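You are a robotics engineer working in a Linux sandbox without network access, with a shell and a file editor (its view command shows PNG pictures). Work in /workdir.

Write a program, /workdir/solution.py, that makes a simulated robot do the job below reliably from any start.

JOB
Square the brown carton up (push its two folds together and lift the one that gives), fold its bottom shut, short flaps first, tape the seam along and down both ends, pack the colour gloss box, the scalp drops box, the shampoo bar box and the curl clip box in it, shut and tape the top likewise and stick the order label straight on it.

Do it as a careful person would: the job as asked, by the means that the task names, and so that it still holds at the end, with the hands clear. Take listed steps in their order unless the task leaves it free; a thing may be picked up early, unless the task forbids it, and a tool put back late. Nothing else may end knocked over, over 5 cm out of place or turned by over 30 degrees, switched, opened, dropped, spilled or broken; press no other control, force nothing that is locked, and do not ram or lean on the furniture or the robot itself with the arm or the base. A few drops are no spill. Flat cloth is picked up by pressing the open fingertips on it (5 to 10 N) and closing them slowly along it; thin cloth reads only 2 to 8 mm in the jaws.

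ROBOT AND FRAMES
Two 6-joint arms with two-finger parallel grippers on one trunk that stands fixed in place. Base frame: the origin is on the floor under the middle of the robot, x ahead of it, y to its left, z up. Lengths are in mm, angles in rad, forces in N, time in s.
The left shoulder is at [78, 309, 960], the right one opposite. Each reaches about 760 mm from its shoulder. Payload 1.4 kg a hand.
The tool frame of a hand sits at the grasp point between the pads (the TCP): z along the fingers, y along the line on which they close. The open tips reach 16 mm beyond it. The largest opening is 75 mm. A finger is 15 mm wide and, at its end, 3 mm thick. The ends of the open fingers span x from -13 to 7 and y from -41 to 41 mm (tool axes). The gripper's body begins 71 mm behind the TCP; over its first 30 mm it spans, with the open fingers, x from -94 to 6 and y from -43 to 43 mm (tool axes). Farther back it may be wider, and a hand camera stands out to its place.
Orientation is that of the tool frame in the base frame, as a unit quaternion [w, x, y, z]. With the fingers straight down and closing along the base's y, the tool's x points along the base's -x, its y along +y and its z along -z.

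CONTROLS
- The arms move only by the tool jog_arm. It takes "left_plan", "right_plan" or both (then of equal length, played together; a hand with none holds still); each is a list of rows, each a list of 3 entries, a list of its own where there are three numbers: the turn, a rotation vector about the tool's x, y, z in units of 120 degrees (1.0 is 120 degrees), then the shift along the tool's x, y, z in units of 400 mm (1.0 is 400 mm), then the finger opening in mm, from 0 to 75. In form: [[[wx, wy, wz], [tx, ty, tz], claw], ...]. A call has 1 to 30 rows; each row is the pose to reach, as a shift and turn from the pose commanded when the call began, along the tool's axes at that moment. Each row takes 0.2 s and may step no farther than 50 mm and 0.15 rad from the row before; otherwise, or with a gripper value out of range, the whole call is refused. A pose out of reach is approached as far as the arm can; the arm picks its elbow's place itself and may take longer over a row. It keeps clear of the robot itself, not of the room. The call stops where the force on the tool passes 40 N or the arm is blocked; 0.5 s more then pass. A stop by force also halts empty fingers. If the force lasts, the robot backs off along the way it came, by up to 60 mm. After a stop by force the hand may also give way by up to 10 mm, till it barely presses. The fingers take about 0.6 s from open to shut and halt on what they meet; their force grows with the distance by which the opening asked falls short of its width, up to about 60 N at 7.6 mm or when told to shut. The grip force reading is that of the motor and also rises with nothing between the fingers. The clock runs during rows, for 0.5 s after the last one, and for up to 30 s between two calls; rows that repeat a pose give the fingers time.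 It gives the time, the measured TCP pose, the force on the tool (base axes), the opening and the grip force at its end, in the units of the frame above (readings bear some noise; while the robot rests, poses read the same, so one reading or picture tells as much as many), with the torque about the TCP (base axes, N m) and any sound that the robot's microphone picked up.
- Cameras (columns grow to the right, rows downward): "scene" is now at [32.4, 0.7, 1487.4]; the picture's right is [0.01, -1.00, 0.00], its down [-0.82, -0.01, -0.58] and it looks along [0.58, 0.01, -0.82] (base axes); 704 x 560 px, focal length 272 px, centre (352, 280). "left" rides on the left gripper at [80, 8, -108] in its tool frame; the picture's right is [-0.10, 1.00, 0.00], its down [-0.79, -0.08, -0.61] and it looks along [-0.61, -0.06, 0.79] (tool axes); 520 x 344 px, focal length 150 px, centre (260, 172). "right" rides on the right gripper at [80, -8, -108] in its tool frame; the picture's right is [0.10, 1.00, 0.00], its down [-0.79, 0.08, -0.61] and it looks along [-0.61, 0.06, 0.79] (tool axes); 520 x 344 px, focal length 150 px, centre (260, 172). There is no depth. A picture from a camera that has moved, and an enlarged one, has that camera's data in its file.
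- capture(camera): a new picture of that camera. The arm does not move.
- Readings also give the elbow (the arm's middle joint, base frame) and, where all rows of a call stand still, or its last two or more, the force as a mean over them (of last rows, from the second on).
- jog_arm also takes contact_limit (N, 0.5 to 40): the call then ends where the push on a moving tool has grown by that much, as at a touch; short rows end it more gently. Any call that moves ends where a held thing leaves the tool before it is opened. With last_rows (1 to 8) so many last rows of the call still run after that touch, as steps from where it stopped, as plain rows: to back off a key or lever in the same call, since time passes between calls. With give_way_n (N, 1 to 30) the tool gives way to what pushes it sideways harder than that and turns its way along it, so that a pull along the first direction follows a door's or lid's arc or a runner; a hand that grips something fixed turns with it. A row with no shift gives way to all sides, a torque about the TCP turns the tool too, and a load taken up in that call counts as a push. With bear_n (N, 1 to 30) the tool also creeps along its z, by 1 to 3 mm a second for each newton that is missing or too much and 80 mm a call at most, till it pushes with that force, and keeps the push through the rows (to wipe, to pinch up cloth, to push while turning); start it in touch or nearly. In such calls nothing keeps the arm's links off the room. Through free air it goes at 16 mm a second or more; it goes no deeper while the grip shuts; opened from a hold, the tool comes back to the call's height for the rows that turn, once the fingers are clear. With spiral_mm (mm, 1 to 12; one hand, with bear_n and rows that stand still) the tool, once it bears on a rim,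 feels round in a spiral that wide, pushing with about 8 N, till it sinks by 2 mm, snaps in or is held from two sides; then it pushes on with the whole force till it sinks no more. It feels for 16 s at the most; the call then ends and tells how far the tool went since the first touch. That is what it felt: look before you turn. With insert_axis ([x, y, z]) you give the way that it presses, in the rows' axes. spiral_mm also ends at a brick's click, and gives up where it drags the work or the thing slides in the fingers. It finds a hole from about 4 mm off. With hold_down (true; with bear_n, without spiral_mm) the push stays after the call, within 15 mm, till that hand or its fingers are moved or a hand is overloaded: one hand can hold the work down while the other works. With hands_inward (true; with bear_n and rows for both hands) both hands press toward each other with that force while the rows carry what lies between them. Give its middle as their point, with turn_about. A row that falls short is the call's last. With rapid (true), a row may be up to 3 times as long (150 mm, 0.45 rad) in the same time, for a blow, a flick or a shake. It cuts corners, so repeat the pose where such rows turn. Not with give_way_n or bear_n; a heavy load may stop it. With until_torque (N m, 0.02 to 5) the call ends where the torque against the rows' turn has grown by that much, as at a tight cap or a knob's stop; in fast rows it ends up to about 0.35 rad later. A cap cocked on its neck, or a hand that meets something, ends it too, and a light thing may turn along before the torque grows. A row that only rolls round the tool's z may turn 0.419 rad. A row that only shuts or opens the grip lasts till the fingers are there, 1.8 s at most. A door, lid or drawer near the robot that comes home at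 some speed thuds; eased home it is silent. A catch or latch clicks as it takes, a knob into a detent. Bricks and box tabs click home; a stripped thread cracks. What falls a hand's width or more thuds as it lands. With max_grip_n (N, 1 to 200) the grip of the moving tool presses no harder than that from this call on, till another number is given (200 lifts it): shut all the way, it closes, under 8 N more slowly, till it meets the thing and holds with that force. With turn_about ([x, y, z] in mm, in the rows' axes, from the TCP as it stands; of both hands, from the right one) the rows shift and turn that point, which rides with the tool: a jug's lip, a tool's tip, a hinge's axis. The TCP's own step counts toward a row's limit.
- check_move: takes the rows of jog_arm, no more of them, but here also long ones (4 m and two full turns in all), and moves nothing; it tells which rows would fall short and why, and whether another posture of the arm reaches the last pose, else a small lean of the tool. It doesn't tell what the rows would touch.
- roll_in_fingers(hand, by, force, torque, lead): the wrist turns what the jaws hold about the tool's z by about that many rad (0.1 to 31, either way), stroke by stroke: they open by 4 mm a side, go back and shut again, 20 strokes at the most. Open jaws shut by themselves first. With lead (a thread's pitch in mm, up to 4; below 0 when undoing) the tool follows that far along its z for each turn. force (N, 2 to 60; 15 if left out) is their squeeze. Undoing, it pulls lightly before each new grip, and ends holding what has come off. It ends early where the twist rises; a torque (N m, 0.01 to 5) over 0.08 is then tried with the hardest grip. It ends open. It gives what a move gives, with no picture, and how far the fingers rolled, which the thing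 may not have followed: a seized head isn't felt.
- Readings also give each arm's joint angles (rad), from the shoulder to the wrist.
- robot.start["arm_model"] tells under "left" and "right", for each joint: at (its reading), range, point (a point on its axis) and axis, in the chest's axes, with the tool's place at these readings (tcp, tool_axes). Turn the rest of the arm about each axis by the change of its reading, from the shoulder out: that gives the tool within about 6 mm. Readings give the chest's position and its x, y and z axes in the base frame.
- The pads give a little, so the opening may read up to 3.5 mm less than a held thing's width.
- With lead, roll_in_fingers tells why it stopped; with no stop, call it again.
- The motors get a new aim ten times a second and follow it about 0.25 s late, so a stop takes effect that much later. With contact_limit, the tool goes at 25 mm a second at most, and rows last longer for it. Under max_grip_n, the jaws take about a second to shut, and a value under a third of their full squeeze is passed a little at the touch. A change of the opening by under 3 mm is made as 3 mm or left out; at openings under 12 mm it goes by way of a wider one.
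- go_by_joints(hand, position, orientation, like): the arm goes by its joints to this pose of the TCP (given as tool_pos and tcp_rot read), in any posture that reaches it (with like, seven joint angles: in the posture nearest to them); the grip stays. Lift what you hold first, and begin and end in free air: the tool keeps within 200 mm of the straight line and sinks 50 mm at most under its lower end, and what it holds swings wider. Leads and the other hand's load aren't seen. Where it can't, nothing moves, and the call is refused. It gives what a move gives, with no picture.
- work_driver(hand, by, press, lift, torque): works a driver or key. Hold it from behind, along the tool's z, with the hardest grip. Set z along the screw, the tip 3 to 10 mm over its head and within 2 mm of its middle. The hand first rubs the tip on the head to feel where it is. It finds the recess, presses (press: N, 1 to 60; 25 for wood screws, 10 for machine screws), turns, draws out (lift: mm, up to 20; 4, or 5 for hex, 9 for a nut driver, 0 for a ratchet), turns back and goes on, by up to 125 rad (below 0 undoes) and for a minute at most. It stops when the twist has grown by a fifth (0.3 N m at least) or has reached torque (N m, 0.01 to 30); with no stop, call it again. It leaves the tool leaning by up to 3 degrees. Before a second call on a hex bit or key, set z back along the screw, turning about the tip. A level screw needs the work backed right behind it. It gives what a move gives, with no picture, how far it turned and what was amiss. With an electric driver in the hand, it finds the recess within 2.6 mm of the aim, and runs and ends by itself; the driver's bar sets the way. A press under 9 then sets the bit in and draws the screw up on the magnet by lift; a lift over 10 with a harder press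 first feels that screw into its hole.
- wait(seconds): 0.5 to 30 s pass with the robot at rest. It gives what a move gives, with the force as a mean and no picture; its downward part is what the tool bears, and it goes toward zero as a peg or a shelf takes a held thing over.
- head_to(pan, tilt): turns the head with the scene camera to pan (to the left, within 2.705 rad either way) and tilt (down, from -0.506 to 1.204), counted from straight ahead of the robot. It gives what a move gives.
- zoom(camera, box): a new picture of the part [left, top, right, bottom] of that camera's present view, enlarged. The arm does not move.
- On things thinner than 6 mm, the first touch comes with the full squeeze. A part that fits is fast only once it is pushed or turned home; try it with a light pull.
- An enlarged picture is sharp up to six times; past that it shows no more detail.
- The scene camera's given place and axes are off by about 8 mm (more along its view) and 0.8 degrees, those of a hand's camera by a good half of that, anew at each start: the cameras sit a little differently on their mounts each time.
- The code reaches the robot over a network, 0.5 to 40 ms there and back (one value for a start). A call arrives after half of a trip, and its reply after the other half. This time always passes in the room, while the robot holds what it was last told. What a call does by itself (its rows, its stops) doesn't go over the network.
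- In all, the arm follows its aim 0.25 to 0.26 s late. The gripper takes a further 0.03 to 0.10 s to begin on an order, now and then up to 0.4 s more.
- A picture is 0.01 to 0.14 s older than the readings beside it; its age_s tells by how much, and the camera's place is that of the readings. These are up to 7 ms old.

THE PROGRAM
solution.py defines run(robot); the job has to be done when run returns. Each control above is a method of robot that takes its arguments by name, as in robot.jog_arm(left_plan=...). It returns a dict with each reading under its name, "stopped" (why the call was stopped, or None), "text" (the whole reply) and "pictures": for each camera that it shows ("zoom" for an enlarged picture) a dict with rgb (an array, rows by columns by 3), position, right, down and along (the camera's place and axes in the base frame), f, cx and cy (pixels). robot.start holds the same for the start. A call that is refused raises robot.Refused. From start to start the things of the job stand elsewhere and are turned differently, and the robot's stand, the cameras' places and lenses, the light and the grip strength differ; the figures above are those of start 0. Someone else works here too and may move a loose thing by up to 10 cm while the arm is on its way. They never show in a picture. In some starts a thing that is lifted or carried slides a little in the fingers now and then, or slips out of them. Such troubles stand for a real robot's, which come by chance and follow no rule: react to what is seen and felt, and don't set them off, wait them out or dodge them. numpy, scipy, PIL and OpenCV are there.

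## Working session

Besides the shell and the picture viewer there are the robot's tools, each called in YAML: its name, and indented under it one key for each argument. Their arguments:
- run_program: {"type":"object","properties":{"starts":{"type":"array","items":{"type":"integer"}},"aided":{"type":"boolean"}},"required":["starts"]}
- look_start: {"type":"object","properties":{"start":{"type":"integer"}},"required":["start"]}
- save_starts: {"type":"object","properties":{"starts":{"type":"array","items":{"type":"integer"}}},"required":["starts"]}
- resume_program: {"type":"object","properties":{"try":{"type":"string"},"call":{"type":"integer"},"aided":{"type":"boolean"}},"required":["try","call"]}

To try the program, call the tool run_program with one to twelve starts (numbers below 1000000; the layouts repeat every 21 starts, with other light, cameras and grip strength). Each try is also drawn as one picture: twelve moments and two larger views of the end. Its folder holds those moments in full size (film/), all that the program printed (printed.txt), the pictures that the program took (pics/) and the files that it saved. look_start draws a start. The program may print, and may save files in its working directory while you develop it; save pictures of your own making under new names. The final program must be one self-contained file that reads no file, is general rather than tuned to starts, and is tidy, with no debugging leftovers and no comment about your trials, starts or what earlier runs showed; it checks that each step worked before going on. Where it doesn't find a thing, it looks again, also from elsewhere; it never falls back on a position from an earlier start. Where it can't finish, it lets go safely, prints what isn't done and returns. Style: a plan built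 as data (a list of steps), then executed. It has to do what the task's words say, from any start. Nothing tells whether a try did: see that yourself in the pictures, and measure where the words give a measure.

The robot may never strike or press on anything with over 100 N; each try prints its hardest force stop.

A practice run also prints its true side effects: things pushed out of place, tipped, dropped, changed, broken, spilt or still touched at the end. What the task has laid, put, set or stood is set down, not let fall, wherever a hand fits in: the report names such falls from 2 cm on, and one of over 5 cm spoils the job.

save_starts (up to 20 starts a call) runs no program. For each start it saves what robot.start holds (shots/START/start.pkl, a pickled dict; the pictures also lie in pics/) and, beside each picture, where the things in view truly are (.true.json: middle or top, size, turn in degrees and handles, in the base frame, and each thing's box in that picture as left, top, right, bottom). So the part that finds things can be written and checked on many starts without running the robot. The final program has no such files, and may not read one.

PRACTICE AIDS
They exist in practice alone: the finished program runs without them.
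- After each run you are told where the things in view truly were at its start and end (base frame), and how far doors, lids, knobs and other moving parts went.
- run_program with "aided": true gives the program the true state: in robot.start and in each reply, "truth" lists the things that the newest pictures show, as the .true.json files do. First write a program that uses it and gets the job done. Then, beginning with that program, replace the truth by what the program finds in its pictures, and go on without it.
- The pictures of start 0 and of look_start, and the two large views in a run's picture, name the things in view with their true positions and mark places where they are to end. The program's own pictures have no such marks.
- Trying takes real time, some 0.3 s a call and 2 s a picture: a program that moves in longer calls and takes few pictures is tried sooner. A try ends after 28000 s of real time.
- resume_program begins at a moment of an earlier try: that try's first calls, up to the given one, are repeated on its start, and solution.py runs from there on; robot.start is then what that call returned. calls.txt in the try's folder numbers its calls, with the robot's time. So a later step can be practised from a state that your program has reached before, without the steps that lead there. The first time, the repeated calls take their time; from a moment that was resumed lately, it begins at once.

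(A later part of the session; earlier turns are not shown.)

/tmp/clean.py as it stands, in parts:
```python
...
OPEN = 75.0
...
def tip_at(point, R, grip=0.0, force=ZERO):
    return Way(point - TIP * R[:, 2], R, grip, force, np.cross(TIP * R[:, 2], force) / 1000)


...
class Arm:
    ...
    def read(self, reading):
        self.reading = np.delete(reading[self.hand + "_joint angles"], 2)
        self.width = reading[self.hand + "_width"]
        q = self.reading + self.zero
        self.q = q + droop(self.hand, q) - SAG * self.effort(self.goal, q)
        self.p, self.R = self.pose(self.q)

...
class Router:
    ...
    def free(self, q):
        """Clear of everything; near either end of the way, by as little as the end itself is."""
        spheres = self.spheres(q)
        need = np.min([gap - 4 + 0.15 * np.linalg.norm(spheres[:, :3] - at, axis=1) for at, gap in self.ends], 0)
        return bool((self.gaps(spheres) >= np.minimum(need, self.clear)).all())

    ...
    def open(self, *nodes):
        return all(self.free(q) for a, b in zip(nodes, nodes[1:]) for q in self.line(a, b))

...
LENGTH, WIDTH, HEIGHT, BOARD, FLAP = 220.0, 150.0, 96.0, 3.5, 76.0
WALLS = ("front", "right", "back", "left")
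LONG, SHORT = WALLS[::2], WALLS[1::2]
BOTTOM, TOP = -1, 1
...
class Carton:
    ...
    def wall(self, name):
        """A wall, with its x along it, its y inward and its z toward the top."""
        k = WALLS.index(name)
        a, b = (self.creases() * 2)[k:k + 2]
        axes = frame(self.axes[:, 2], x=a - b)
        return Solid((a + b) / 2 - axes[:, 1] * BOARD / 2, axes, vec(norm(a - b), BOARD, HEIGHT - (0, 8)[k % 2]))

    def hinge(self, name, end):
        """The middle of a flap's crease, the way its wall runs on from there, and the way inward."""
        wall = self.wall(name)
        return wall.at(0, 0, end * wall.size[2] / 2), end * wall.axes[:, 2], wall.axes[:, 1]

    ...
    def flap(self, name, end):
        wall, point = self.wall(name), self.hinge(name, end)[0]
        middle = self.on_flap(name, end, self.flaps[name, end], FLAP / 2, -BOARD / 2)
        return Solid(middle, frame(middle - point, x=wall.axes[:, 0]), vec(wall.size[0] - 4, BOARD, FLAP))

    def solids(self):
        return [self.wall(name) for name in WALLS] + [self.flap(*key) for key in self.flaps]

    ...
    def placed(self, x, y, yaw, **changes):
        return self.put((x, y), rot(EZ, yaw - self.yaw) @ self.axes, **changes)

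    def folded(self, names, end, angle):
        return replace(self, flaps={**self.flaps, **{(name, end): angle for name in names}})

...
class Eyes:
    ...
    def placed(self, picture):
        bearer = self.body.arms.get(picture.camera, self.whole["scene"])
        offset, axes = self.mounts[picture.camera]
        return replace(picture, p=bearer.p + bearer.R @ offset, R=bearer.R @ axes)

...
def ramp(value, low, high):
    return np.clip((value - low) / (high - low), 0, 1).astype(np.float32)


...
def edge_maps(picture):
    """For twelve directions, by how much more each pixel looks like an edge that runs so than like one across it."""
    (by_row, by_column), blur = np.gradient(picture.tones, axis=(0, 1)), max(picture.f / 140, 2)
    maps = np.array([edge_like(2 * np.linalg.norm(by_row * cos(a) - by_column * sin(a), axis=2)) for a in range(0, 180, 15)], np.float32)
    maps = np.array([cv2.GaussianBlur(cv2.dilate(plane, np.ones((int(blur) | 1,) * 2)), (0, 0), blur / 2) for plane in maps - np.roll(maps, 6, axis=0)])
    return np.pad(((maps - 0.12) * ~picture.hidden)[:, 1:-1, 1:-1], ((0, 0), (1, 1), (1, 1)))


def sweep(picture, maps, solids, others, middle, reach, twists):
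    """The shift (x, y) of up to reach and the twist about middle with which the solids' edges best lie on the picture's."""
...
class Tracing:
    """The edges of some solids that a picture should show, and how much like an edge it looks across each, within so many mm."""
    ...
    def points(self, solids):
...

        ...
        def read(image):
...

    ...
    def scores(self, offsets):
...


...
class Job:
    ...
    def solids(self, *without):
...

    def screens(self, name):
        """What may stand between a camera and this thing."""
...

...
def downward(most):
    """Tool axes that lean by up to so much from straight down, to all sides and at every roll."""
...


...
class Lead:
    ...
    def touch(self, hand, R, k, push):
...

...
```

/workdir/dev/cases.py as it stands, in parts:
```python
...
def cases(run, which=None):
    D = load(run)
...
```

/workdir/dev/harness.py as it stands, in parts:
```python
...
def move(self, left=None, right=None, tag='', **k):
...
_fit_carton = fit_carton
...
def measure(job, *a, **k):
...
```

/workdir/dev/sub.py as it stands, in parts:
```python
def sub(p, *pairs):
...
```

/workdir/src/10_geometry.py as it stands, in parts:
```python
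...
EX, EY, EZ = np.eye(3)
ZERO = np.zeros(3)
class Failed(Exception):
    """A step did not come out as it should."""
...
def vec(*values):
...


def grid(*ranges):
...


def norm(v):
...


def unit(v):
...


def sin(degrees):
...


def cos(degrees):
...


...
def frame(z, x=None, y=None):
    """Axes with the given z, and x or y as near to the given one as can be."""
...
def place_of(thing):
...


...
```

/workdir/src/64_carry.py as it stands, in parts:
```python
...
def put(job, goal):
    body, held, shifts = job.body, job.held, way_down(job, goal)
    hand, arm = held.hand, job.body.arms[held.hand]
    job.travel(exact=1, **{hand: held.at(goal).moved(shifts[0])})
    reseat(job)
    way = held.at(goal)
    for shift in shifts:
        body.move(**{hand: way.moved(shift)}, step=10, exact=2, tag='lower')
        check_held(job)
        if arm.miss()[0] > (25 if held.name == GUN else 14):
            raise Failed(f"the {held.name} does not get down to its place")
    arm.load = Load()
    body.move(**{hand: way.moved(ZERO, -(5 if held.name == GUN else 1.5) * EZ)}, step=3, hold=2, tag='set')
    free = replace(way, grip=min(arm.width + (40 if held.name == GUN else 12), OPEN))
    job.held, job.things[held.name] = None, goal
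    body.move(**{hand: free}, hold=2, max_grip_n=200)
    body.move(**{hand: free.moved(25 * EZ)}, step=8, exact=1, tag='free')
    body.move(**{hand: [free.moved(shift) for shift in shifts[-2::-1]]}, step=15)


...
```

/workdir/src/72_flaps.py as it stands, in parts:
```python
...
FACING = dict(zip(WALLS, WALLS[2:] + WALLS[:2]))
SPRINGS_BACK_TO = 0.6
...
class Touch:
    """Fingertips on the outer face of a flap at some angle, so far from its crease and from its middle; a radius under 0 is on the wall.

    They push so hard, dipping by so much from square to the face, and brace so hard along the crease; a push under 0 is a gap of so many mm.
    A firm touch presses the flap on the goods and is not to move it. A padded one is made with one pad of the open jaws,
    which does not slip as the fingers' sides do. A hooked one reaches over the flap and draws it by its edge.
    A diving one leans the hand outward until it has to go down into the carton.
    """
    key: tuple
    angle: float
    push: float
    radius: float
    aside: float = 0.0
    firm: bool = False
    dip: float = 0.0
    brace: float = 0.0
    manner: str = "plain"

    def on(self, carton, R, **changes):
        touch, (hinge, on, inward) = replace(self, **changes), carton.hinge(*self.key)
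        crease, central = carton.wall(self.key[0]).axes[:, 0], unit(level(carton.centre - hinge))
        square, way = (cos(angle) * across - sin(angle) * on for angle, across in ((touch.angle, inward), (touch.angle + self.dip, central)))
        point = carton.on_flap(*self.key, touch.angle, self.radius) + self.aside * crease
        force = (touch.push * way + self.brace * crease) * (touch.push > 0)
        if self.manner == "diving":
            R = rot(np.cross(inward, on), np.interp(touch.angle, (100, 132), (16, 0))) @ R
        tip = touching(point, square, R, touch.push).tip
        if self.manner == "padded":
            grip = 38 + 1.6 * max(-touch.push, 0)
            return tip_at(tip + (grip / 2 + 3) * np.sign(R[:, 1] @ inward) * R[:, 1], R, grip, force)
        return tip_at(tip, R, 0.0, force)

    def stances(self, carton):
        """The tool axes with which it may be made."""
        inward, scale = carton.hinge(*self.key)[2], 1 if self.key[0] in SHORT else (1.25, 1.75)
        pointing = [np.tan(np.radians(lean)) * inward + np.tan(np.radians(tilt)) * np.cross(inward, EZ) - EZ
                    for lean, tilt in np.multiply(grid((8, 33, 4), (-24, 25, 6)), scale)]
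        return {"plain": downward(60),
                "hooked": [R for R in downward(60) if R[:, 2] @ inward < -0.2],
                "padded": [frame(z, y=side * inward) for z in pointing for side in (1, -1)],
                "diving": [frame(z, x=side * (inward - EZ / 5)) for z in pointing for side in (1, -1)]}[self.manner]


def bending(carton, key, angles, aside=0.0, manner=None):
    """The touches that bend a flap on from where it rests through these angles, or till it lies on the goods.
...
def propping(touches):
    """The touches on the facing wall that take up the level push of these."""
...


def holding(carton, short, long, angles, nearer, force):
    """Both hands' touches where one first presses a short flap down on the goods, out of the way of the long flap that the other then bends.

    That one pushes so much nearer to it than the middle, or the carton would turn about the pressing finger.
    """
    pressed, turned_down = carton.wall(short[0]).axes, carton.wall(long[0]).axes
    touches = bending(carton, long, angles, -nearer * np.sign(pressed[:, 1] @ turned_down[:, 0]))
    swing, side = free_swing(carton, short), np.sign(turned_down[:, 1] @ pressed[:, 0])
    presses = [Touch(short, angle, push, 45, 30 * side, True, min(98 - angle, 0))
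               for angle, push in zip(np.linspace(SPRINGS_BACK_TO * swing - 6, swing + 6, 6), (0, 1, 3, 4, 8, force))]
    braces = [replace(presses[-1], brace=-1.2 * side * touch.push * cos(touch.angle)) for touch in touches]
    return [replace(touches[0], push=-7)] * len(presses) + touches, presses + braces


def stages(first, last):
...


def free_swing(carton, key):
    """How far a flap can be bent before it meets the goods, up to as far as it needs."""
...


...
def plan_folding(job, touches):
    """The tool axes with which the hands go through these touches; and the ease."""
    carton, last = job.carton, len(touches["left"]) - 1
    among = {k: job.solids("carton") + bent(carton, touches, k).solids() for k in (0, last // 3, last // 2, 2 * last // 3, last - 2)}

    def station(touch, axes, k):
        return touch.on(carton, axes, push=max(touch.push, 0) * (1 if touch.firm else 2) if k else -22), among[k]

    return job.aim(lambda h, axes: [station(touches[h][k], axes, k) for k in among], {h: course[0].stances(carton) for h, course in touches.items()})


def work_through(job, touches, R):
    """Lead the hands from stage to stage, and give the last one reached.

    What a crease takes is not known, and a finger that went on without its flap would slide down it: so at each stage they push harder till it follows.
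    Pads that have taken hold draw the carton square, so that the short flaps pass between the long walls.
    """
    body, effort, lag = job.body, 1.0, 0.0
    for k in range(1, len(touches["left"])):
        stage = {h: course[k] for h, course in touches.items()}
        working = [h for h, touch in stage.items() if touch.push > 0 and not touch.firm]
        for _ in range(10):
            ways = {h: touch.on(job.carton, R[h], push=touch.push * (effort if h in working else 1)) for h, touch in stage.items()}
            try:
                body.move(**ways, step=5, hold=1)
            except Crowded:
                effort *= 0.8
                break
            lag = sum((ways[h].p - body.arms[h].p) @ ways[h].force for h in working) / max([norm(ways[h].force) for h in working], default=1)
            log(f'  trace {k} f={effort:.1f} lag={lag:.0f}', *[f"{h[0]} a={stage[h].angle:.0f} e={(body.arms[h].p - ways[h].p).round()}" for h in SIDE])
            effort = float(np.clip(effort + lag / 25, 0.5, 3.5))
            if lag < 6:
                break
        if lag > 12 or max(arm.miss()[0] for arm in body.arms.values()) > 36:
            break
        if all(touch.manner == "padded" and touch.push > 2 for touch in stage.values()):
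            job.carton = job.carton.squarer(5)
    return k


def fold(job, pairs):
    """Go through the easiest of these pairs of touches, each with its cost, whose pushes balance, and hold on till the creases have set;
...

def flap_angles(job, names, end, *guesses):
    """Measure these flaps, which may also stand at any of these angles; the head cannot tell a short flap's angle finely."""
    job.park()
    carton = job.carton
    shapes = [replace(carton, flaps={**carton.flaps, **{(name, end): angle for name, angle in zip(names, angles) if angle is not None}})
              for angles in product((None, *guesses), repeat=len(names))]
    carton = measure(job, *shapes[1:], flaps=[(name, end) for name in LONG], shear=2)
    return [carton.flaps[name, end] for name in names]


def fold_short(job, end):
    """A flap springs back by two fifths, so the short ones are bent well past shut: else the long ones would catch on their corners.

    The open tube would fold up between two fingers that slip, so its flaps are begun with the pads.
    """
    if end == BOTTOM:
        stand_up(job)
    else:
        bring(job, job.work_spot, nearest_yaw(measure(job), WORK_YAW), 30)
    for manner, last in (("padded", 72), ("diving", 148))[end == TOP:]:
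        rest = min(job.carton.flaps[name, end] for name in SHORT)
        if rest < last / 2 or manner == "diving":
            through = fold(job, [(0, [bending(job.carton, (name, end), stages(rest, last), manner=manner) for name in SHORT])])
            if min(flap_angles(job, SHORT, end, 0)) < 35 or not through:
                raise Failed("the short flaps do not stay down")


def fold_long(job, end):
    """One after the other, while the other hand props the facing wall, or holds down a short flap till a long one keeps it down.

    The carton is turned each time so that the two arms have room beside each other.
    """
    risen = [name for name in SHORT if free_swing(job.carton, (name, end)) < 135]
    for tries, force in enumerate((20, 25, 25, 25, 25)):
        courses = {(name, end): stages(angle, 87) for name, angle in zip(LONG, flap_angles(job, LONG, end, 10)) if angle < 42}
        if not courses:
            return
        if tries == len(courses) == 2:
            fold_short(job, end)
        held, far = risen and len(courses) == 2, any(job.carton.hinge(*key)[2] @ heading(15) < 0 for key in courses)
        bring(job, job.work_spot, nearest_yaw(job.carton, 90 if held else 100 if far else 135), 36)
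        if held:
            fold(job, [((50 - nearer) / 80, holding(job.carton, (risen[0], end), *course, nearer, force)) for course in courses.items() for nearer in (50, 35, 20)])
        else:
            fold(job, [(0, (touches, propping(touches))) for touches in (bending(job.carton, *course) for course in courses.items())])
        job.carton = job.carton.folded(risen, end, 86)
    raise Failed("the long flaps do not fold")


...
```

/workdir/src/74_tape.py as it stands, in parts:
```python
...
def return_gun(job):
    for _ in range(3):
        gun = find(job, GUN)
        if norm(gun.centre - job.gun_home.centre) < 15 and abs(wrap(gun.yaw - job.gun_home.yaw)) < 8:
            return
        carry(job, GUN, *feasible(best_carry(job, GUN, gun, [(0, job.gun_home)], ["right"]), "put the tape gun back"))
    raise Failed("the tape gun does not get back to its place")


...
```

```bash
cd /workdir && python3 dev/tr.py 100 curl tshort | cut -c1-330 | head -60
```

```text
-- 100_start57
   fold {'left': (('right', 1), 0.0), 'right': (('left', 1), 0.0)}
     L 9:4 18:8 27:8 36:8 45:8 54:13 63:17 72:18 81:16 90:7 99:2 108:6 117:4 126:2 135:2 144:10 148:6 148:5
     R 9:3 18:4 27:2 36:2 45:1 54:4 63:8 72:12 81:13 90:13 99:10 102:10 102:9 102:9 102:9 102:9 102:9 102:9 fmax 1.4
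      seen #941 [ 415.6 -146.3 789.8] psi=-74.0 ang=87.3 fb=90 rb=90 rt=89 bb=90 lb=90 lt=61 moved=[0.9 0.7] -0.5
-- 100_start58
-- 100_start59
   fold {'left': (('right', 1), 0.0), 'right': (('left', 1), 0.0)}
     L 9:3 18:8 27:16 36:20 45:20 54:23 63:27 72:28 81:29 90:15 99:7 108:4 117:1 126:2 135:2 144:4 148:1 148:1
     R 9:2 18:2 27:2 36:4 45:5 54:5 63:6 72:7 81:9 90:7 99:2 104:3 104:3 104:4 104:5 104:3 104:4 104:4 fmax 1.5
      seen #950 [ 414.7 -147.8 789.8] psi=-75.3 ang=87.2 fb=90 ft=-2 rb=90 rt=89 bb=90 lb=90 lt=62 moved=[-0.4 0.6] -0.1
-- 100_start60
   fold {'left': (('right', 1), 0.0), 'right': (('left', 1), 0.0)}
     L 9:0 18:1 27:5 36:5 45:5 54:8 63:12 72:12 81:14 90:11 99:4 108:5 117:2 126:3 135:3 144:4 148:7 148:7
     R 9:3 18:2 27:1 36:4 45:2 54:3 63:4 72:9 81:9 90:8 99:7 106:8 106:7 106:7 106:7 106:7 106:7 106:7 fmax 1.5
      seen #887 [ 437.3 -134.8 789.8] psi=-74.4 ang=87.8 fb=90 rb=90 rt=89 bb=90 lb=90 lt=64 moved=[1.1 0.7] -0.6
-- 100_start61
   fold {'left': (('right', 1), 0.0), 'right': (('left', 1), 0.0)}
     L 9:1 18:3 27:8 36:5 45:6 54:10 63:15 72:15 81:15 90:11 99:5 108:5 117:3 126:2 135:4 144:4 148:5 148:6
     R 9:4 18:1 27:3 36:2 45:2 54:6 63:9 72:11 81:9 90:9 99:7 104:6 104:5 104:5 104:5 104:6 104:6 104:5 fmax 1.5
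      seen #911 [ 417.5 -144. 789.8] psi=-74.3 ang=88.0 fb=90 rb=90 rt=89 bb=90 lb=90 lt=62 moved=[0.2 1.7] -0.4
-- 100_start62
   fold {'left': (('right', 1), 0.0), 'right': (('left', 1), 0.0)}
     L 9:5 18:3 27:2 36:2 45:2 54:6 63:10 72:13 81:12 90:12 99:7 108:3 117:3 126:2 135:2 144:7 148:4 148:4
     R 9:1 18:3 27:2 36:2 45:2 54:1 63:4 72:7 81:9 90:8 99:5 102:5 102:5 102:5 102:6 102:6 102:6 102:5 fmax 1.4
      seen #895 [ 436.2 -132.7 789.8] psi=-68.8 ang=87.1 fb=90 rb=90 rt=89 bb=90 bt=-4 lb=90 lt=61 moved=[-3.5 2.3] 0.4
-- 100_start63
   fold {'left': (('right', 1), 0.0), 'right': (('left', 1), 0.0)}
     L 9:1 18:4 27:4 36:3 45:6 54:11 63:15 72:13 81:14 90:4 99:1 108:1 117:1 126:2 135:3 144:2 148:2 148:3
     R 9:3 18:2 27:2 36:6 45:3 54:2 63:4 72:8 81:11 90:10 99:10 100:9 100:10 100:9 100:10 100:10 100:10 100:9 fmax 1.7
      seen #963 [494.3 -86.3 789.8] psi=-74.2 ang=87.2 fb=90 rb=90 rt=89 bb=90 lb=90 lt=60 moved=[-0.1 0.3] -0.1
-- 100_start64
   fold {'left': (('right', 1), 0.0), 'right': (('left', 1), 0.0)}
     L 9:2 18:8 27:14 36:20 45:30 54:30 63:31 72:24 81:21 90:14 99:14 108:29 117:33 126:19 135:15 144:18 148:20 148:17
     R 9:3 18:3 27:0 36:2 45:4 54:5 63:6 72:4 81:4 90:3 99:3 102:21 102:23 102:23 102:22 102:22 102:22 102:22 fmax 1.9
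      seen #882 [ 447.9 -231.1 789.8] psi=-78.9 ang=87.9 fb=90 rb=90 rt=89 bb=90 lb=90 lt=61 moved=[ 30.6 -84.3] -5.0
-- 100_start65
   fold {'left': (('right', 1), 0.0), 'right': (('left', 1), 0.0)}
     L 9:5 18:8 27:8 36:8 45:7 54:11 63:16 72:17 81:17 90:17 99:2 108:2 117:2 126:2 135:2 144:6 148:4 148:4
     R 9:1 18:1 27:4 36:2 45:3 54:2 63:5 72:9 81:10 90:9 99:8 104:8 104:7 104:7 104:7 104:7 104:7 104:7 fmax 1.5
      seen #880 [ 415.6 -143.8 789.8] psi=-74.0 ang=88.2 fb=90 rb=90 rt=89 bb=90 lb=90 lt=62 moved=[-1.6 2. ] -0.7
-- 100_start66
   fold {'left': (('right', 1), 0.0), 'right': (('left', 1), 0.0)}
     L 9:3 18:6 27:7 36:6 45:7 54:11 63:17 72:18 81:18 90:6 99:4 108:2 117:3 126:3 135:4 144:7 148:2 148:2
     R 9:2 18:4 27:2 36:2 45:3 54:3 63:7 72:8 81:7 90:8 99:7 102:7 102:7 102:7 102:7 102:7 102:7 102:7 fmax 1.6
      seen #1010 [ 431.7 -133.1 789.8] psi=-71.7 ang=87.4 fb=90 rb=90 rt=89 bb=90 bt=-3 lb=90 lt=61 moved=[-3. 1.3] 0.0
-- 100_start67
   fold {'left': (('right', 1), 0.0), 'right': (('left', 1), 0.0)}
     L 9:4 18:5 27:5 36:5 45:4 54:9 63:13 72:16 81:16 90:14 99:11 108:4 117:1 126:1 135:1 144:9 148:5 148:5
     R 9:1 18:1 27:2 36:1 45:0 54:4 63:9 72:10 81:11 90:9 99:8 102:5 102:6 102:6 102:6 102:6 102:6 102:6 fmax 1.6
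      seen #1013 [ 418. -150.1 789.8] psi=-73.7 ang=88.9 fb=90 rb=90 rt=89 bb=90 lb=90 lt=61 moved=[-0.1 0.5] 0.0
-- 100_start68
   fold {'left': (('right', 1), 0.0), 'right': (('left', 1), 0.0)}
     L 9:2 18:6 27:6 36:7 45:6 54:12 63:16 72:16 81:15 90:9 99:4 108:4 117:1 126:1 135:2 144:8 148:5 148:3
     R 9:5 18:4 27:4 36:4 45:6 54:7 63:10 72:11 81:13 90:12 99:10 102:10 102:9 102:9 102:9 102:9 102:9 102:9 fmax 1.6
      seen #1043 [ 433.9 -134.8 789.8] psi=-71.7 ang=88.0 fb=90 rb=90 rt=89 bb=90 lb=90 lt=61 moved=[-0.6 2. ] -0.1
```

```bash
cd /workdir && cat dev/cases.py; cat dev/sub.py; cat dev/imp.py; sed -n 255,292p src/70_carton.py; grep -n WORK_YAW src/70_carton.py | head -3
```

```text
"""Replay of recorded perception cases: for name, n, job, args, kw, shots in cases(run)"""
exec(open('/workdir/dev/data.py').read())
import base64
def cases(run, which=None):
    D = load(run)
    for line in open(rundir(run) + '/cases.txt'):
        name, n, frozen = pickle.loads(base64.b64decode(line))
        if which and name != which: continue
        job, a, k = thaw(frozen)
        yield name, n, job, a, k, [d for d in D if d['n'] > n]
def sub(p, *pairs):
    p = '/workdir/' + p; s = open(p).read()
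    for a, b in zip(pairs[::2], pairs[1::2]):
        assert s.count(a) == 1, (p, a, s.count(a))
        s = s.replace(a, b)
    open(p, 'w').write(s)
import sys,types
M=types.ModuleType('s'); sys.modules['s']=M; exec(compile(open('/workdir/solution.py').read(),'solution.py','exec'),M.__dict__)
def shoving(start, xy, twist, axis, lift):
    course = [start.placed(*start.centre[:2] + f * (xy - start.centre[:2]), start.yaw + f * twist)
              for f in np.linspace(0, 1, 4 + int(abs(twist) / 12))]
    course[1:-1] = [replace(there, centre=there.centre + lift * EZ) for there in course[1:-1]]
    return Lead(course, pinch_spots(start, axis, start.centre + 22 * EZ), 4 + len(start.goods) / 4)


def bring(job, xy, yaw, slack=20):
    """Slide and turn the carton to this place, a stroke at a time, each by a pair of walls that face the hands.

    Where it stands well over the table's edge, on which it could catch, it is lifted a little.
    """
    for _ in range(8):
        start = job.carton
        turn = (yaw - start.yaw + 100) % 360 - 100
        if abs(turn) < slack / 3 and norm(xy - start.centre[:2]) < slack:
            return
        options, lift = [], 9 * (job.on_table(start.solids()) < -35)
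        for axis in (0, 1):
            line = azimuth(start.axes[:, axis]) % 180
            if abs(start.axes[2, axis]) < 0.1 and 25 < line < 155:
                twists = {float(np.clip(turn, min(limit - line, 0), max(180 - limit - line, 0))) for limit in (32, 42, 52, 62)}
                options += [(abs(turn - twist) / 100 + abs(line + twist / 2 - 90) / 1000, shoving(start, xy, twist, axis, lift))
                            for twist in twists if abs(twist) > 10 or twist == turn]
        feasible(best_of(options, lambda lead: [lead.plan(job)[1]], 0.6), "turn the carton").run(job)
        measure(job, shear=1)
    raise Failed("the carton does not get to its place")


def seam_way(carton):
    """Along the carton, toward the robot's left."""
    return unit(level(carton.along)) * np.sign(carton.along[1])


def nearest_yaw(carton, yaw):
    return carton.yaw + wrap(yaw - carton.yaw, 180)


3:WORK_YAW = 105.0
156:    gripped, options = raising(start, job.work_spot, WORK_YAW, lying)[0].flap(*key), []
157:    for dx, dy, yaw, rising in product((0, 20, 40), (0, -20, 20, -40, 40), (WORK_YAW, 95), {lying, False}):
```

```bash
cd /workdir && cat > dev/shorts.py <<'EOF'
exec(open('/workdir/dev/cases.py').read())
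os.chdir('/tmp'); M.log=lambda *a:None
for run in sys.argv[1:]:
    for name,n,job,a,k,shots in cases(run,'measure'):
        if not k.get('flaps') or not shots: continue
        end=k['flaps'][0][1]
        if min(job.carton.flaps[w,end] for w in LONG)>20 or max(job.carton.flaps[w,end] for w in LONG)>42: continue
        d=shots[0]
        if d['cam']!='scene': continue
        pic=placed(job,d); maps=edge_maps(pic)
        shift=sweep(pic,maps,job.carton.solids(),job.screens('carton'),job.carton.centre,120,range(-30,31,4))
        carton,score=M._fit_carton(job,job.carton.placed(*place_of(job.carton)+shift),pic,k['flaps'],2)
        T={t['name']:t for t in d['truth'] or []}
        out=[]
        for w in SHORT:
            key=(w,end)
            others=[s for s in carton.solids() if norm(s.centre-carton.flap(*key).centre)>1]+job.screens('carton')
            across=unit(np.cross(carton.wall(w).axes[:,0],carton.hinge(*key)[0]-pic.p))
            def support(angle):
                fl=[carton.folded([w],end,angle).flap(*key)]
                t=Tracing(pic,fl,others,None,12); free=ramp(np.abs((t.points(fl)-pic.p)@across),5,10)
                return free@(t.scores(np.zeros(len(free)))-0.4)
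            A=np.arange(-10,93,2); S=np.array([support(x) for x in A]); b=carton.flaps[key]
            tr=T.get(f"brown carton {w} {'top' if end>0 else 'bottom'} flap",{}).get('now',np.nan)
            lo=A<=28; near=np.abs(A-b)<=10
            out.append(f"{w[0]} bel={b:3.0f} true={tr:3.0f} low={A[lo][S[lo].argmax()]:3d}:{S[lo].max():5.1f} near={A[near][S[near].argmax()]:3d}:{S[near].max():5.1f}")
        print(run[-2:],n,end,round(score,2),' | '.join(out),flush=True)
EOF
(OMP_NUM_THREADS=1 python3 dev/shorts.py 100_start{64,57,59,60,61,62} > /tmp/s1.txt 2>&1 & OMP_NUM_THREADS=1 python3 dev/shorts.py 100_start{63,65,66,67,68} > /tmp/s2.txt 2>&1; wait); cat /tmp/s1.txt /tmp/s2.txt
```

```text
64 229 -1 0.56 r bel= 43 true= 41 low= 22:  0.0 near= 42: 14.5 | l bel= 43 true=nan low= -4:  0.0 near= 40: 17.6
64 263 -1 0.53 r bel= 89 true= 95 low= 22:  0.0 near= 92: 12.5 | l bel= 89 true=nan low= -4:  0.0 near= 92: 10.6
64 267 -1 0.53 r bel= 89 true= 95 low= 22:  0.0 near= 92: 12.9 | l bel= 89 true=nan low= -4:  0.0 near= 92: 10.3
64 881 1 0.53 r bel= 89 true=nan low=  6: 26.3 near= 92: -5.8 | l bel= 61 true= 57 low= 28: -0.7 near= 58: 17.5
64 885 1 0.53 r bel= 89 true=nan low=  6: 26.8 near= 92: -6.4 | l bel= 61 true= 57 low= 28: -0.9 near= 58: 17.8
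64 950 1 0.52 r bel= 89 true=nan low=  6: 10.1 near= 90: -7.5 | l bel= 86 true=nan low= 16:  0.0 near= 86: 19.2
64 1013 1 0.52 r bel= 89 true=nan low=  6: 20.5 near= 88: -2.5 | l bel= 86 true=nan low= 20:  0.0 near= 92: -4.2
64 1048 1 0.53 r bel= 89 true=nan low=  6: 26.9 near= 86: -5.7 | l bel= 86 true= 63 low=  0: -9.1 near= 76:  1.5
64 1110 1 0.54 r bel= 89 true=nan low=  6: 18.7 near= 88: -4.2 | l bel= 86 true=nan low= 20:  0.0 near= 86: 19.4
64 1173 1 0.55 r bel= 89 true=nan low=  6: 21.4 near= 92: -4.5 | l bel= 86 true=nan low= 24:  0.0 near= 86: 19.6
64 1214 1 0.25 r bel= 89 true=nan low= 10:  0.0 near= 90:-11.0 | l bel= 86 true=nan low=  6:  0.0 near= 92: -7.4
64 1352 1 0.55 r bel= 89 true=nan low=  4:  9.1 near= 86: -4.9 | l bel= 86 true=nan low= 20:  0.0 near= 86: 19.3
64 1386 1 0.55 r bel= 89 true=nan low=  4: 21.7 near= 86: -5.8 | l bel= 86 true= 86 low= 28:  0.0 near= 86: 19.8
57 301 -1 0.53 r bel= 43 true= 41 low= 26:  0.0 near= 42: 15.5 | l bel= 43 true=nan low=-10:  0.0 near= 40: 19.1
57 336 -1 0.55 r bel= 89 true=nan low= 26:  0.0 near= 90: 18.9 | l bel= 89 true=nan low=-10:  0.0 near= 92:  8.4
57 340 -1 0.54 r bel= 89 true=nan low= 26:  0.0 near= 90: 18.6 | l bel= 89 true=nan low=-10:  0.0 near= 92:  8.5
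57 940 1 0.57 r bel= 89 true=nan low=-10:  0.0 near= 92:  9.5 | l bel= 61 true=nan low= 28:  0.0 near= 64: 16.0
57 944 1 0.57 r bel= 89 true=nan low=-10:  0.0 near= 92:  7.1 | l bel= 61 true=nan low= 28:  0.0 near= 62: 16.2
59 334 -1 0.56 r bel= 43 true= 40 low= 22:  0.0 near= 40: 15.5 | l bel= 43 true=nan low= -4:  0.0 near= 42: 13.9
59 367 -1 0.58 r bel= 89 true= 88 low= 22:  0.0 near= 88: 16.7 | l bel= 89 true=nan low= -4:  0.0 near= 92:  9.2
59 371 -1 0.57 r bel= 89 true= 88 low= 22:  0.0 near= 88: 15.7 | l bel= 89 true=nan low= -4:  0.0 near= 92:  8.8
59 949 1 0.57 r bel= 89 true=nan low=-10:  0.0 near= 92:  8.4 | l bel= 62 true=nan low= 28:  0.0 near= 64: 14.5
59 953 1 0.57 r bel= 89 true=nan low=-10:  0.0 near= 92:  8.4 | l bel= 62 true=nan low= 28:  0.0 near= 64: 14.6
60 228 -1 0.53 r bel= 43 true=nan low= 26:  0.0 near= 40: 12.7 | l bel= 43 true=nan low= -8:  0.0 near= 44: 19.1
60 262 -1 0.54 r bel= 89 true=nan low= 26:  0.0 near= 90: 15.6 | l bel= 89 true=nan low= -8:  0.0 near= 92: 12.0
60 266 -1 0.54 r bel= 89 true=nan low= 26:  0.0 near= 90: 15.8 | l bel= 89 true=nan low= -8:  0.0 near= 92: 12.0
60 886 1 0.55 r bel= 89 true=nan low=-10:  0.0 near= 92:  3.3 | l bel= 64 true=nan low= 28:  0.0 near= 64: 17.3
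60 890 1 0.55 r bel= 89 true=nan low=-10:  0.0 near= 92:  1.9 | l bel= 64 true=nan low= 28:  0.0 near= 64: 16.8
61 290 -1 0.49 r bel= 43 true= 39 low= 26:  0.0 near= 40: 13.7 | l bel= 43 true=nan low=-10:  0.0 near= 44: 18.6
61 321 -1 0.5 r bel= 89 true= 86 low= 26:  0.0 near= 88: 18.5 | l bel= 89 true=nan low=-10:  0.0 near= 92: 10.8
61 325 -1 0.5 r bel= 89 true= 86 low= 26:  0.0 near= 88: 18.5 | l bel= 89 true=nan low=-10:  0.0 near= 92: 10.6
61 910 1 0.52 r bel= 89 true=nan low=-10:  0.0 near= 90:  8.7 | l bel= 62 true=nan low= 26:  0.0 near= 62: 16.3
61 914 1 0.51 r bel= 89 true=nan low=-10:  0.0 near= 92:  7.2 | l bel= 62 true=nan low= 26:  0.0 near= 64: 13.8
61 967 1 0.55 r bel= 89 true=nan low=-10:  0.0 near= 90:  3.6 | l bel= 86 true=nan low= 24:  0.0 near= 88:  8.7
62 283 -1 0.52 r bel= 43 true=nan low= 28:  0.0 near= 40: 14.7 | l bel= 43 true=nan low=-10:  0.0 near= 44: 21.3
62 315 -1 0.53 r bel= 89 true=nan low= 28:  0.0 near= 88: 21.0 | l bel= 89 true=nan low=-10:  0.0 near= 90: 12.6
62 319 -1 0.53 r bel= 89 true=nan low= 28:  0.0 near= 88: 21.4 | l bel= 89 true=nan low=-10:  0.0 near= 88: 12.8
62 894 1 0.58 r bel= 89 true=nan low=-10: -5.0 near= 88: 12.5 | l bel= 61 true=nan low= 28: -0.5 near= 62: 21.1
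62 898 1 0.58 r bel= 89 true=nan low=-10: -4.5 near= 88: 13.2 | l bel= 61 true=nan low= 28: -0.2 near= 62: 20.8
63 323 -1 0.52 r bel= 43 true=nan low= 22:  0.0 near= 40: 12.5 | l bel= 43 true=nan low= -4:  0.0 near= 42: 13.2
63 356 -1 0.51 r bel= 89 true=nan low= 22:  0.0 near= 86: 14.7 | l bel= 89 true=nan low= -4:  0.0 near= 92:  4.8
63 360 -1 0.51 r bel= 89 true=nan low= 22:  0.0 near= 86: 14.7 | l bel= 89 true=nan low= -4:  0.0 near= 92:  4.9
63 385 -1 0.51 r bel= 89 true=nan low= 22:  0.0 near= 86: 15.0 | l bel= 89 true=nan low= -4:  0.0 near= 92:  4.9
63 962 1 0.53 r bel= 89 true=nan low=-10:  0.0 near= 92:  6.8 | l bel= 60 true=nan low= 26:  0.0 near= 62: 16.0
63 966 1 0.54 r bel= 89 true=nan low=-10:  0.0 near= 92:  6.8 | l bel= 60 true=nan low= 26:  0.0 near= 62: 15.0
65 246 -1 0.51 r bel= 43 true= 39 low= 26:  0.0 near= 40: 13.7 | l bel= 43 true=nan low= -8:  0.0 near= 40: 13.7
65 278 -1 0.52 r bel= 89 true=nan low= 26:  0.0 near= 90: 15.5 | l bel= 89 true=nan low= -8:  0.0 near= 92:  3.6
65 282 -1 0.51 r bel= 89 true=nan low= 26:  0.0 near= 90: 15.7 | l bel= 89 true=nan low= -8:  0.0 near= 92:  4.6
65 879 1 0.53 r bel= 89 true=nan low=-10:  0.0 near= 92:  8.3 | l bel= 62 true=nan low= 26:  0.0 near= 62: 16.2
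65 883 1 0.54 r bel= 89 true=nan low=-10:  0.0 near= 92:  9.2 | l bel= 62 true=nan low= 28:  0.0 near= 62: 16.6
66 271 -1 0.54 r bel= 43 true= 43 low= 26:  0.0 near= 42: 17.0 | l bel= 43 true=nan low=-10:  0.0 near= 42: 15.0
66 303 -1 0.53 r bel= 89 true=nan low= 26:  0.0 near= 86: 16.5 | l bel= 89 true=nan low=-10:  0.0 near= 92: 10.9
66 307 -1 0.53 r bel= 89 true=nan low= 26:  0.0 near= 86: 16.6 | l bel= 89 true=nan low=-10:  0.0 near= 92: 11.2
66 1009 1 0.58 r bel= 89 true=nan low=-10:  0.0 near= 90:  9.2 | l bel= 61 true=nan low= 28:  0.0 near= 62: 15.3
66 1013 1 0.59 r bel= 89 true=nan low=-10:  0.0 near= 90:  8.4 | l bel= 61 true=nan low= 28:  0.0 near= 62: 16.3
66 1073 1 0.58 r bel= 89 true=nan low= -8:  0.0 near= 82:  8.6 | l bel= 86 true=nan low= 22:  0.0 near= 86: 14.3
66 1129 1 0.6 r bel= 89 true=nan low= -8:  0.0 near= 82:  7.3 | l bel= 86 true=nan low= 22:  0.0 near= 88: 13.7
66 1237 1 0.59 r bel= 89 true=nan low= -8:  0.0 near= 82:  6.6 | l bel= 86 true=nan low= 22:  0.0 near= 88: 13.3
67 278 -1 0.57 r bel= 43 true= 41 low= 28:  0.0 near= 40: 15.5 | l bel= 43 true=nan low=-10:  0.0 near= 42: 19.0
67 311 -1 0.56 r bel= 89 true= 86 low= 28:  0.0 near= 86: 16.1 | l bel= 89 true=nan low=-10:  0.0 near= 90:  9.2
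67 315 -1 0.56 r bel= 89 true= 86 low= 28:  0.0 near= 86: 16.2 | l bel= 89 true=nan low=-10:  0.0 near= 90:  8.9
67 1012 1 0.57 r bel= 89 true=nan low=-10:  0.0 near= 90:  9.5 | l bel= 61 true=nan low= 28:  0.0 near= 62: 15.2
67 1016 1 0.57 r bel= 89 true=nan low=-10:  0.0 near= 90:  9.4 | l bel= 61 true= 62 low= 28:  0.0 near= 62: 16.2
68 365 -1 0.55 r bel= 43 true= 43 low= 24:  0.0 near= 44: 13.9 | l bel= 43 true=nan low= -8:  0.0 near= 44: 18.7
68 398 -1 0.52 r bel= 89 true=nan low= 24:  0.0 near= 92:  5.7 | l bel= 89 true=nan low= -8:  0.0 near= 92:  8.4
68 402 -1 0.52 r bel= 89 true=nan low= 24:  0.0 near= 92:  6.4 | l bel= 89 true=nan low= -8:  0.0 near= 92:  8.8
68 1042 1 0.56 r bel= 89 true=nan low=-10:  0.0 near= 92: 12.4 | l bel= 61 true=nan low= 28:  0.0 near= 62: 19.1
68 1046 1 0.56 r bel= 89 true=nan low=-10: -0.4 near= 92: 12.9 | l bel= 61 true=nan low= 28:  0.0 near= 62: 18.5
```

```bash
cd /workdir && cp -r src /tmp/src_100 && python3 - <<'EOF'
exec(open('/workdir/dev/sub.py').read())
sub('src/72_flaps.py',
'''    They push so hard, dipping by so much from square to the face, and brace so hard along the crease; a push under 0 is a gap of so many mm.
    A firm touch presses the flap on the goods and is not to move it. A padded one is made with one pad of the open jaws,
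    which does not slip as the fingers' sides do. A hooked one reaches over the flap and draws it by its edge.
    A diving one leans the hand outward until it has to go down into the carton.
''','''    They push so hard, dipping by so much from square to the face, and add this force as a brace; a push under 0 is a gap of so many mm.
    A firm touch presses the flap on the goods and is not to move it. A padded one is made with one pad of the open jaws,
    which does not slip as the fingers' sides do. A hooked one reaches over the flap and draws it by its edge.
    A diving one leans the hand outward until it has to go down into the carton.
    A straddling one is made with one fingertip on a short flap, while the other is outside the long wall beside it.
''',
'''    brace: float = 0.0
''','''    brace: np.ndarray = field(default_factory=lambda: ZERO)
''',
'''        force = (touch.push * way + self.brace * crease) * (touch.push > 0)
''','''        force = (touch.push * way + touch.brace) * (touch.push > 0)
''',
'''        if self.manner == "padded":
            grip = 38 + 1.6 * max(-touch.push, 0)
            return tip_at(tip + (grip / 2 + 3) * np.sign(R[:, 1] @ inward) * R[:, 1], R, grip, force)
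        return tip_at(tip, R, 0.0, force)
''','''        if self.manner not in ("padded", "straddling"):
            return tip_at(tip, R, 0.0, force)
        grip, beyond = (38, inward) if self.manner == "padded" else (WIDTH / 2 + 4.5 - abs(self.aside), self.aside * crease)
        grip = min(grip + 1.6 * max(-touch.push, 0), OPEN)
        jaws = tip_at(tip + (grip / 2 + 3) * np.sign(R[:, 1] @ beyond) * R[:, 1], R, grip, force)
        return replace(jaws, torque=np.cross(tip - jaws.p, force) / 1000)
''',
'''        inward, scale = carton.hinge(*self.key)[2], 1 if self.key[0] in SHORT else (1.25, 1.75)
        pointing = [np.tan(np.radians(lean)) * inward + np.tan(np.radians(tilt)) * np.cross(inward, EZ) - EZ
                    for lean, tilt in np.multiply(grid((8, 33, 4), (-24, 25, 6)), scale)]
        return {"plain": downward(60),
                "hooked": [R for R in downward(60) if R[:, 2] @ inward < -0.2],
                "padded": [frame(z, y=side * inward) for z in pointing for side in (1, -1)],
                "diving": [frame(z, x=side * (inward - EZ / 5)) for z in pointing for side in (1, -1)]}[self.manner]
''','''        crease, inward, _ = carton.wall(self.key[0]).axes.T

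        def pointing(slants):
            return [np.tan(np.radians(lean)) * inward + np.tan(np.radians(tilt)) * crease - EZ for lean, tilt in slants]

        steep = pointing(np.multiply(grid((8, 33, 4), (-24, 25, 6)), 1 if self.key[0] in SHORT else (1.25, 1.75)))
        return {"plain": downward(60),
                "hooked": [R for R in downward(60) if R[:, 2] @ inward < -0.2],
                "padded": [frame(z, y=side * inward) for z in steep for side in (1, -1)],
                "diving": [frame(z, x=side * (inward - EZ / 5)) for z in steep for side in (1, -1)],
                "straddling": [frame(z, x=inward) for z in pointing(grid((30, 43, 4), (4, 12, 7)) * vec(1, -np.sign(self.aside)))]}[self.manner]
''',
'''def holding(carton, short, long, angles, nearer, force):
    """Both hands' touches where one first presses a short flap down on the goods, out of the way of the long flap that the other then bends.

    That one pushes so much nearer to it than the middle, or the carton would turn about the pressing finger.
    """
    pressed, turned_down = carton.wall(short[0]).axes, carton.wall(long[0]).axes
    touches = bending(carton, long, angles, -nearer * np.sign(pressed[:, 1] @ turned_down[:, 0]))
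    swing, side = free_swing(carton, short), np.sign(turned_down[:, 1] @ pressed[:, 0])
    presses = [Touch(short, angle, push, 45, 30 * side, True, min(98 - angle, 0))
               for angle, push in zip(np.linspace(SPRINGS_BACK_TO * swing - 6, swing + 6, 6), (0, 1, 3, 4, 8, force))]
    braces = [replace(presses[-1], brace=-1.2 * side * touch.push * cos(touch.angle)) for touch in touches]
    return [replace(touches[0], push=-7)] * len(presses) + touches, presses + braces
''','''def holding(carton, short, long, angles, nearer):
    """Both hands' touches where one presses a short flap down on the goods, out of the way of the long flap that the other then bends,
    and props the facing wall.

    The other pushes so much nearer to it than the middle, and toward it, or the carton would turn between them.
    """
    (crease, inward, _), (along, across, _) = (carton.wall(key[0]).axes.T for key in (short, long))
    swing, aside = free_swing(carton, short), 48 - 60 * sin(max(carton.flaps[FACING[long[0]], long[1]], 0))
    presses = [Touch(short, angle, push, 32, aside * np.sign(across @ crease), True, min(98 - angle, 0), manner="straddling")
               for angle, push in zip(np.linspace(SPRINGS_BACK_TO * swing - 8, swing + 6, 6), (0, 1, 3, 5, 8, 11))]
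    touches = bending(carton, long, angles, -nearer * np.sign(inward @ along))
    toward = (nearer + 32 - LENGTH / 2) / WIDTH * inward
    pushes = [touch.push * cos(touch.angle + touch.dip) for touch in touches]
    return ([replace(touches[0], push=-7)] * len(presses) + [replace(touch, brace=push * toward) for touch, push in zip(touches, pushes)],
            presses + [replace(presses[-1], brace=-push * (across + toward)) for push in pushes])
''',
'''for k in (0, last // 3, last // 2, 2 * last // 3, last - 2)}''','''for k in (0, *range(last - 2, 1, -2))}''',
'''push=touch.push * (effort if h in working else 1)) for h''','''push=touch.push * (effort if h in working else 1), brace=effort * touch.brace) for h''',
'''    Pads that have taken hold draw the carton square,''','''    Pads that have taken hold draw the open tube square,''',
'''touch.manner == "padded" and touch.push > 2 for touch''','''touch.manner == "padded" and touch.push > 2 and touch.key[1] == BOTTOM for touch''',
'''def flap_angles(job, names, end, *guesses):
    """Measure these flaps, which may also stand at any of these angles; the head cannot tell a short flap's angle finely."""
''','''def flap_angles(job, names, end, guess):
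    """Measure these flaps, and the long ones in any case; each of these may also stand at about this angle."""
''',
'''for angles in product((None, *guesses), repeat=len(names))]
    carton = measure(job, *shapes[1:], flaps=[(name, end) for name in LONG], shear=2)''','''for angles in product((None, guess), repeat=len(names))]
    carton = measure(job, *shapes[1:], flaps=[(name, end) for name in WALLS if name in LONG + names], shear=2)''',
'''    The open tube would fold up between two fingers that slip, so its flaps are begun with the pads.
''','''    They are begun with the pads: fingers that slip would slide down them, and the open tube would fold up between them.
''',
'''    for manner, last in (("padded", 72), ("diving", 148))[end == TOP:]:
        rest = min(job.carton.flaps[name, end] for name in SHORT)
        if rest < last / 2 or manner == "diving":
            through = fold(job, [(0, [bending(job.carton, (name, end), stages(rest, last), manner=manner) for name in SHORT])])
            if min(flap_angles(job, SHORT, end, 0)) < 35 or not through:
                raise Failed("the short flaps do not stay down")
''','''    for manner, under, last in (("padded", 30, 72), ("diving", 180, 148)):
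        rests = {(name, end): job.carton.flaps[name, end] for name in SHORT if job.carton.flaps[name, end] < under}
        courses = [bending(job.carton, key, stages(min(rests.values()), last), manner=manner) for key in rests]
        if courses:
            through = fold(job, [(0, courses if len(courses) == 2 else (*courses, propping(*courses)))])
            if min(flap_angles(job, SHORT, end, 0)) < 30 or not through:
                raise Failed("the short flaps do not stay down")
''',
'''    for tries, force in enumerate((20, 25, 25, 25, 25)):''','''    for tries in range(5):''',
'''*course, nearer, force)) for course''','''*course, nearer)) for course''',
)
sub('src/64_carry.py',
'''    body.move(**{hand: free}, hold=2, max_grip_n=200)
''','''    for _ in range(3):
        with suppress(Failed):
            body.move(**{hand: free}, hold=2, max_grip_n=200)
            break
''')
EOF
grep -n -B6 -A10 "STOP" runs/100_start66/out.txt | cut -c1-200 | head -70
```

```text
961-   confirm [ 477.  -124.3  -74.5] 1.46
962-   label [ 474.5 -127.3  840. ] -75.4 [ 477.  -124.3  -74.5] ([483.0, -127.0, 841.0], -164.0, 0) ([519.0, -109.0, 790.0], -75.0, 90)
963-aim 0.55 [('l', 0.75, [0.39, -0.44, -0.81], [0.84, 0.53, 0.12]), ('r', 0.55, [-0.0, 0.0, -1.0], [-0.5, 0.87, -0.0])]
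964-aim 0.65 [('r', 1.0, [0.0, 0.0, -1.0], [0.5, -0.87, 0.0]), ('l', 0.65, [0.0, -0.0, -1.0], [-0.5, -0.87, -0.0])]
965-aim 0.65 [('r', 1.0, [0.0, 0.0, -1.0], [0.5, -0.87, 0.0]), ('l', 0.65, [0.0, -0.0, -1.0], [-0.5, -0.87, -0.0])]
966-  near #1545 t=2914.4 r tip=[ 466.1 -179.2  847.8] e=[ 1.   0.7 -0.6] re=[ 0.1 -0.2 -0.1] w=0.0
967:  STOP 1549 stopped in row 24 (right hand): the force on the tool passed its limit at 40 N (the readings are from after the stop); the commanded pose is now the measured one
968-MISHAP press a hand has run into something or lost its hold # 1549
969-  seen #1565 [ 439.2 -130.1  789.8] psi=104.6 ang=87.4 fb=90 ft=90 rb=90 rt=90 bb=90 bt=90 lb=90 lt=90 s=[0.51, 0.52] moved=[-0.3 -0.2] -0.1
970-  TRUE  #1565 [ 445.3 -130.5  789.9] psi=103.7 ang=87.4  up=[-0.1 -0. ] n=2
971-   confirm [ 476.7 -124.5  -74.6] 1.46
972-   label [ 474.5 -127.3  840. ] -75.4 [ 476.7 -124.5  -74.6] ([483.0, -127.0, 841.0], -164.0, 0) ([519.0, -109.0, 790.0], -75.0, 90)
973-aim 0.55 [('l', 0.75, [0.39, -0.44, -0.81], [0.84, 0.53, 0.12]), ('r', 0.55, [0.0, 0.0, -1.0], [-0.5, 0.87, -0.0])]
974-aim 0.65 [('r', 1.0, [0.0, 0.0, -1.0], [0.5, -0.87, 0.0]), ('l', 0.65, [0.0, 0.0, -1.0], [-0.5, -0.87, 0.0])]
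975-aim 0.65 [('r', 1.0, [0.0, 0.0, -1.0], [0.5, -0.87, 0.0]), ('l', 0.65, [0.0, 0.0, -1.0], [-0.5, -0.87, 0.0])]
976-  near #1571 t=2968.5 r tip=[ 465.4 -181.   849.1] e=[ 0.6 -0.8  0.7] re=[-0.3 -0.2  0.1] w=0.0
977-  pressed #1582 t=3035.6 r tip=[493.5 -68.  840.2] e=[ 2.1  5.  -0.2] re=[ 0.8 -0.6  0.1] w=0.0
--
995-  ??  #1630 r e=[-2.9  4.3 -2.4] p=[ 518.9 -583.8  814.6] q=[-0.62, 1.01, 1.04, 0.78, 1.15, -0.89] dq=[-0.2  0.5 -1.5  0.3  0.  -0. ] cmd=[ 0.1  0.6 -1.1 -2.7 -1.5  0.8] apart=619 trunk=115
996-  lower #1633 t=3102.5 r tip=[ 532.1 -587.8  807.2] e=[ 2.7 -2.3  4. ] re=[-0.4 -0.6 -0. ] w=21.8
997-  ?? lower #1633 r e=[ 2.7 -2.3  4. ] p=[ 524.4 -590.4  821. ] q=[-0.62, 1.02, 1.0, 0.79, 1.15, -0.89] dq=[ 0.   0.   0.8 -0.1  0.  -0. ] cmd=[-0.1 -3.6 -0.2 -2.8 -3.5  0.8] apart=620 trunk=114
998-  lower #1636 t=3106.8 r tip=[ 526.1 -583.8  749.6] e=[-3.1  1.6 -4.4] re=[ 0.5  0.5 -0. ] w=21.8
999-  ?? lower #1636 r e=[-3.1  1.6 -4.4] p=[ 518.6 -586.5  763.5] q=[-0.62, 1.1, 1.08, 0.65, 1.15, -0.89] dq=[ 0.1 -0.3 -0.4 -0.   0.1  0. ] cmd=[ 0.2 -4.1 -2.  -0.8 -3.4  0.9] apart=624 trunk=105
1000-  set #1637 t=3108.3 r tip=[ 526.8 -585.3  747. ] e=[-2.4  0.2 -1. ] re=[ 0.   0.5 -0.4] w=21.8
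1001:  STOP 1638 stopped in row 2 (right hand): the force on the tool passed its limit at 40 N (the readings are from after the stop); the commanded pose is now the measured one
1002-MISHAP gunback a hand has run into something or lost its hold # 1638
1003-   confirm [ 555.4 -555.7   17.8] 0.82
1004-== gunback done #1650 t=3121.4 cpu=1.6
```

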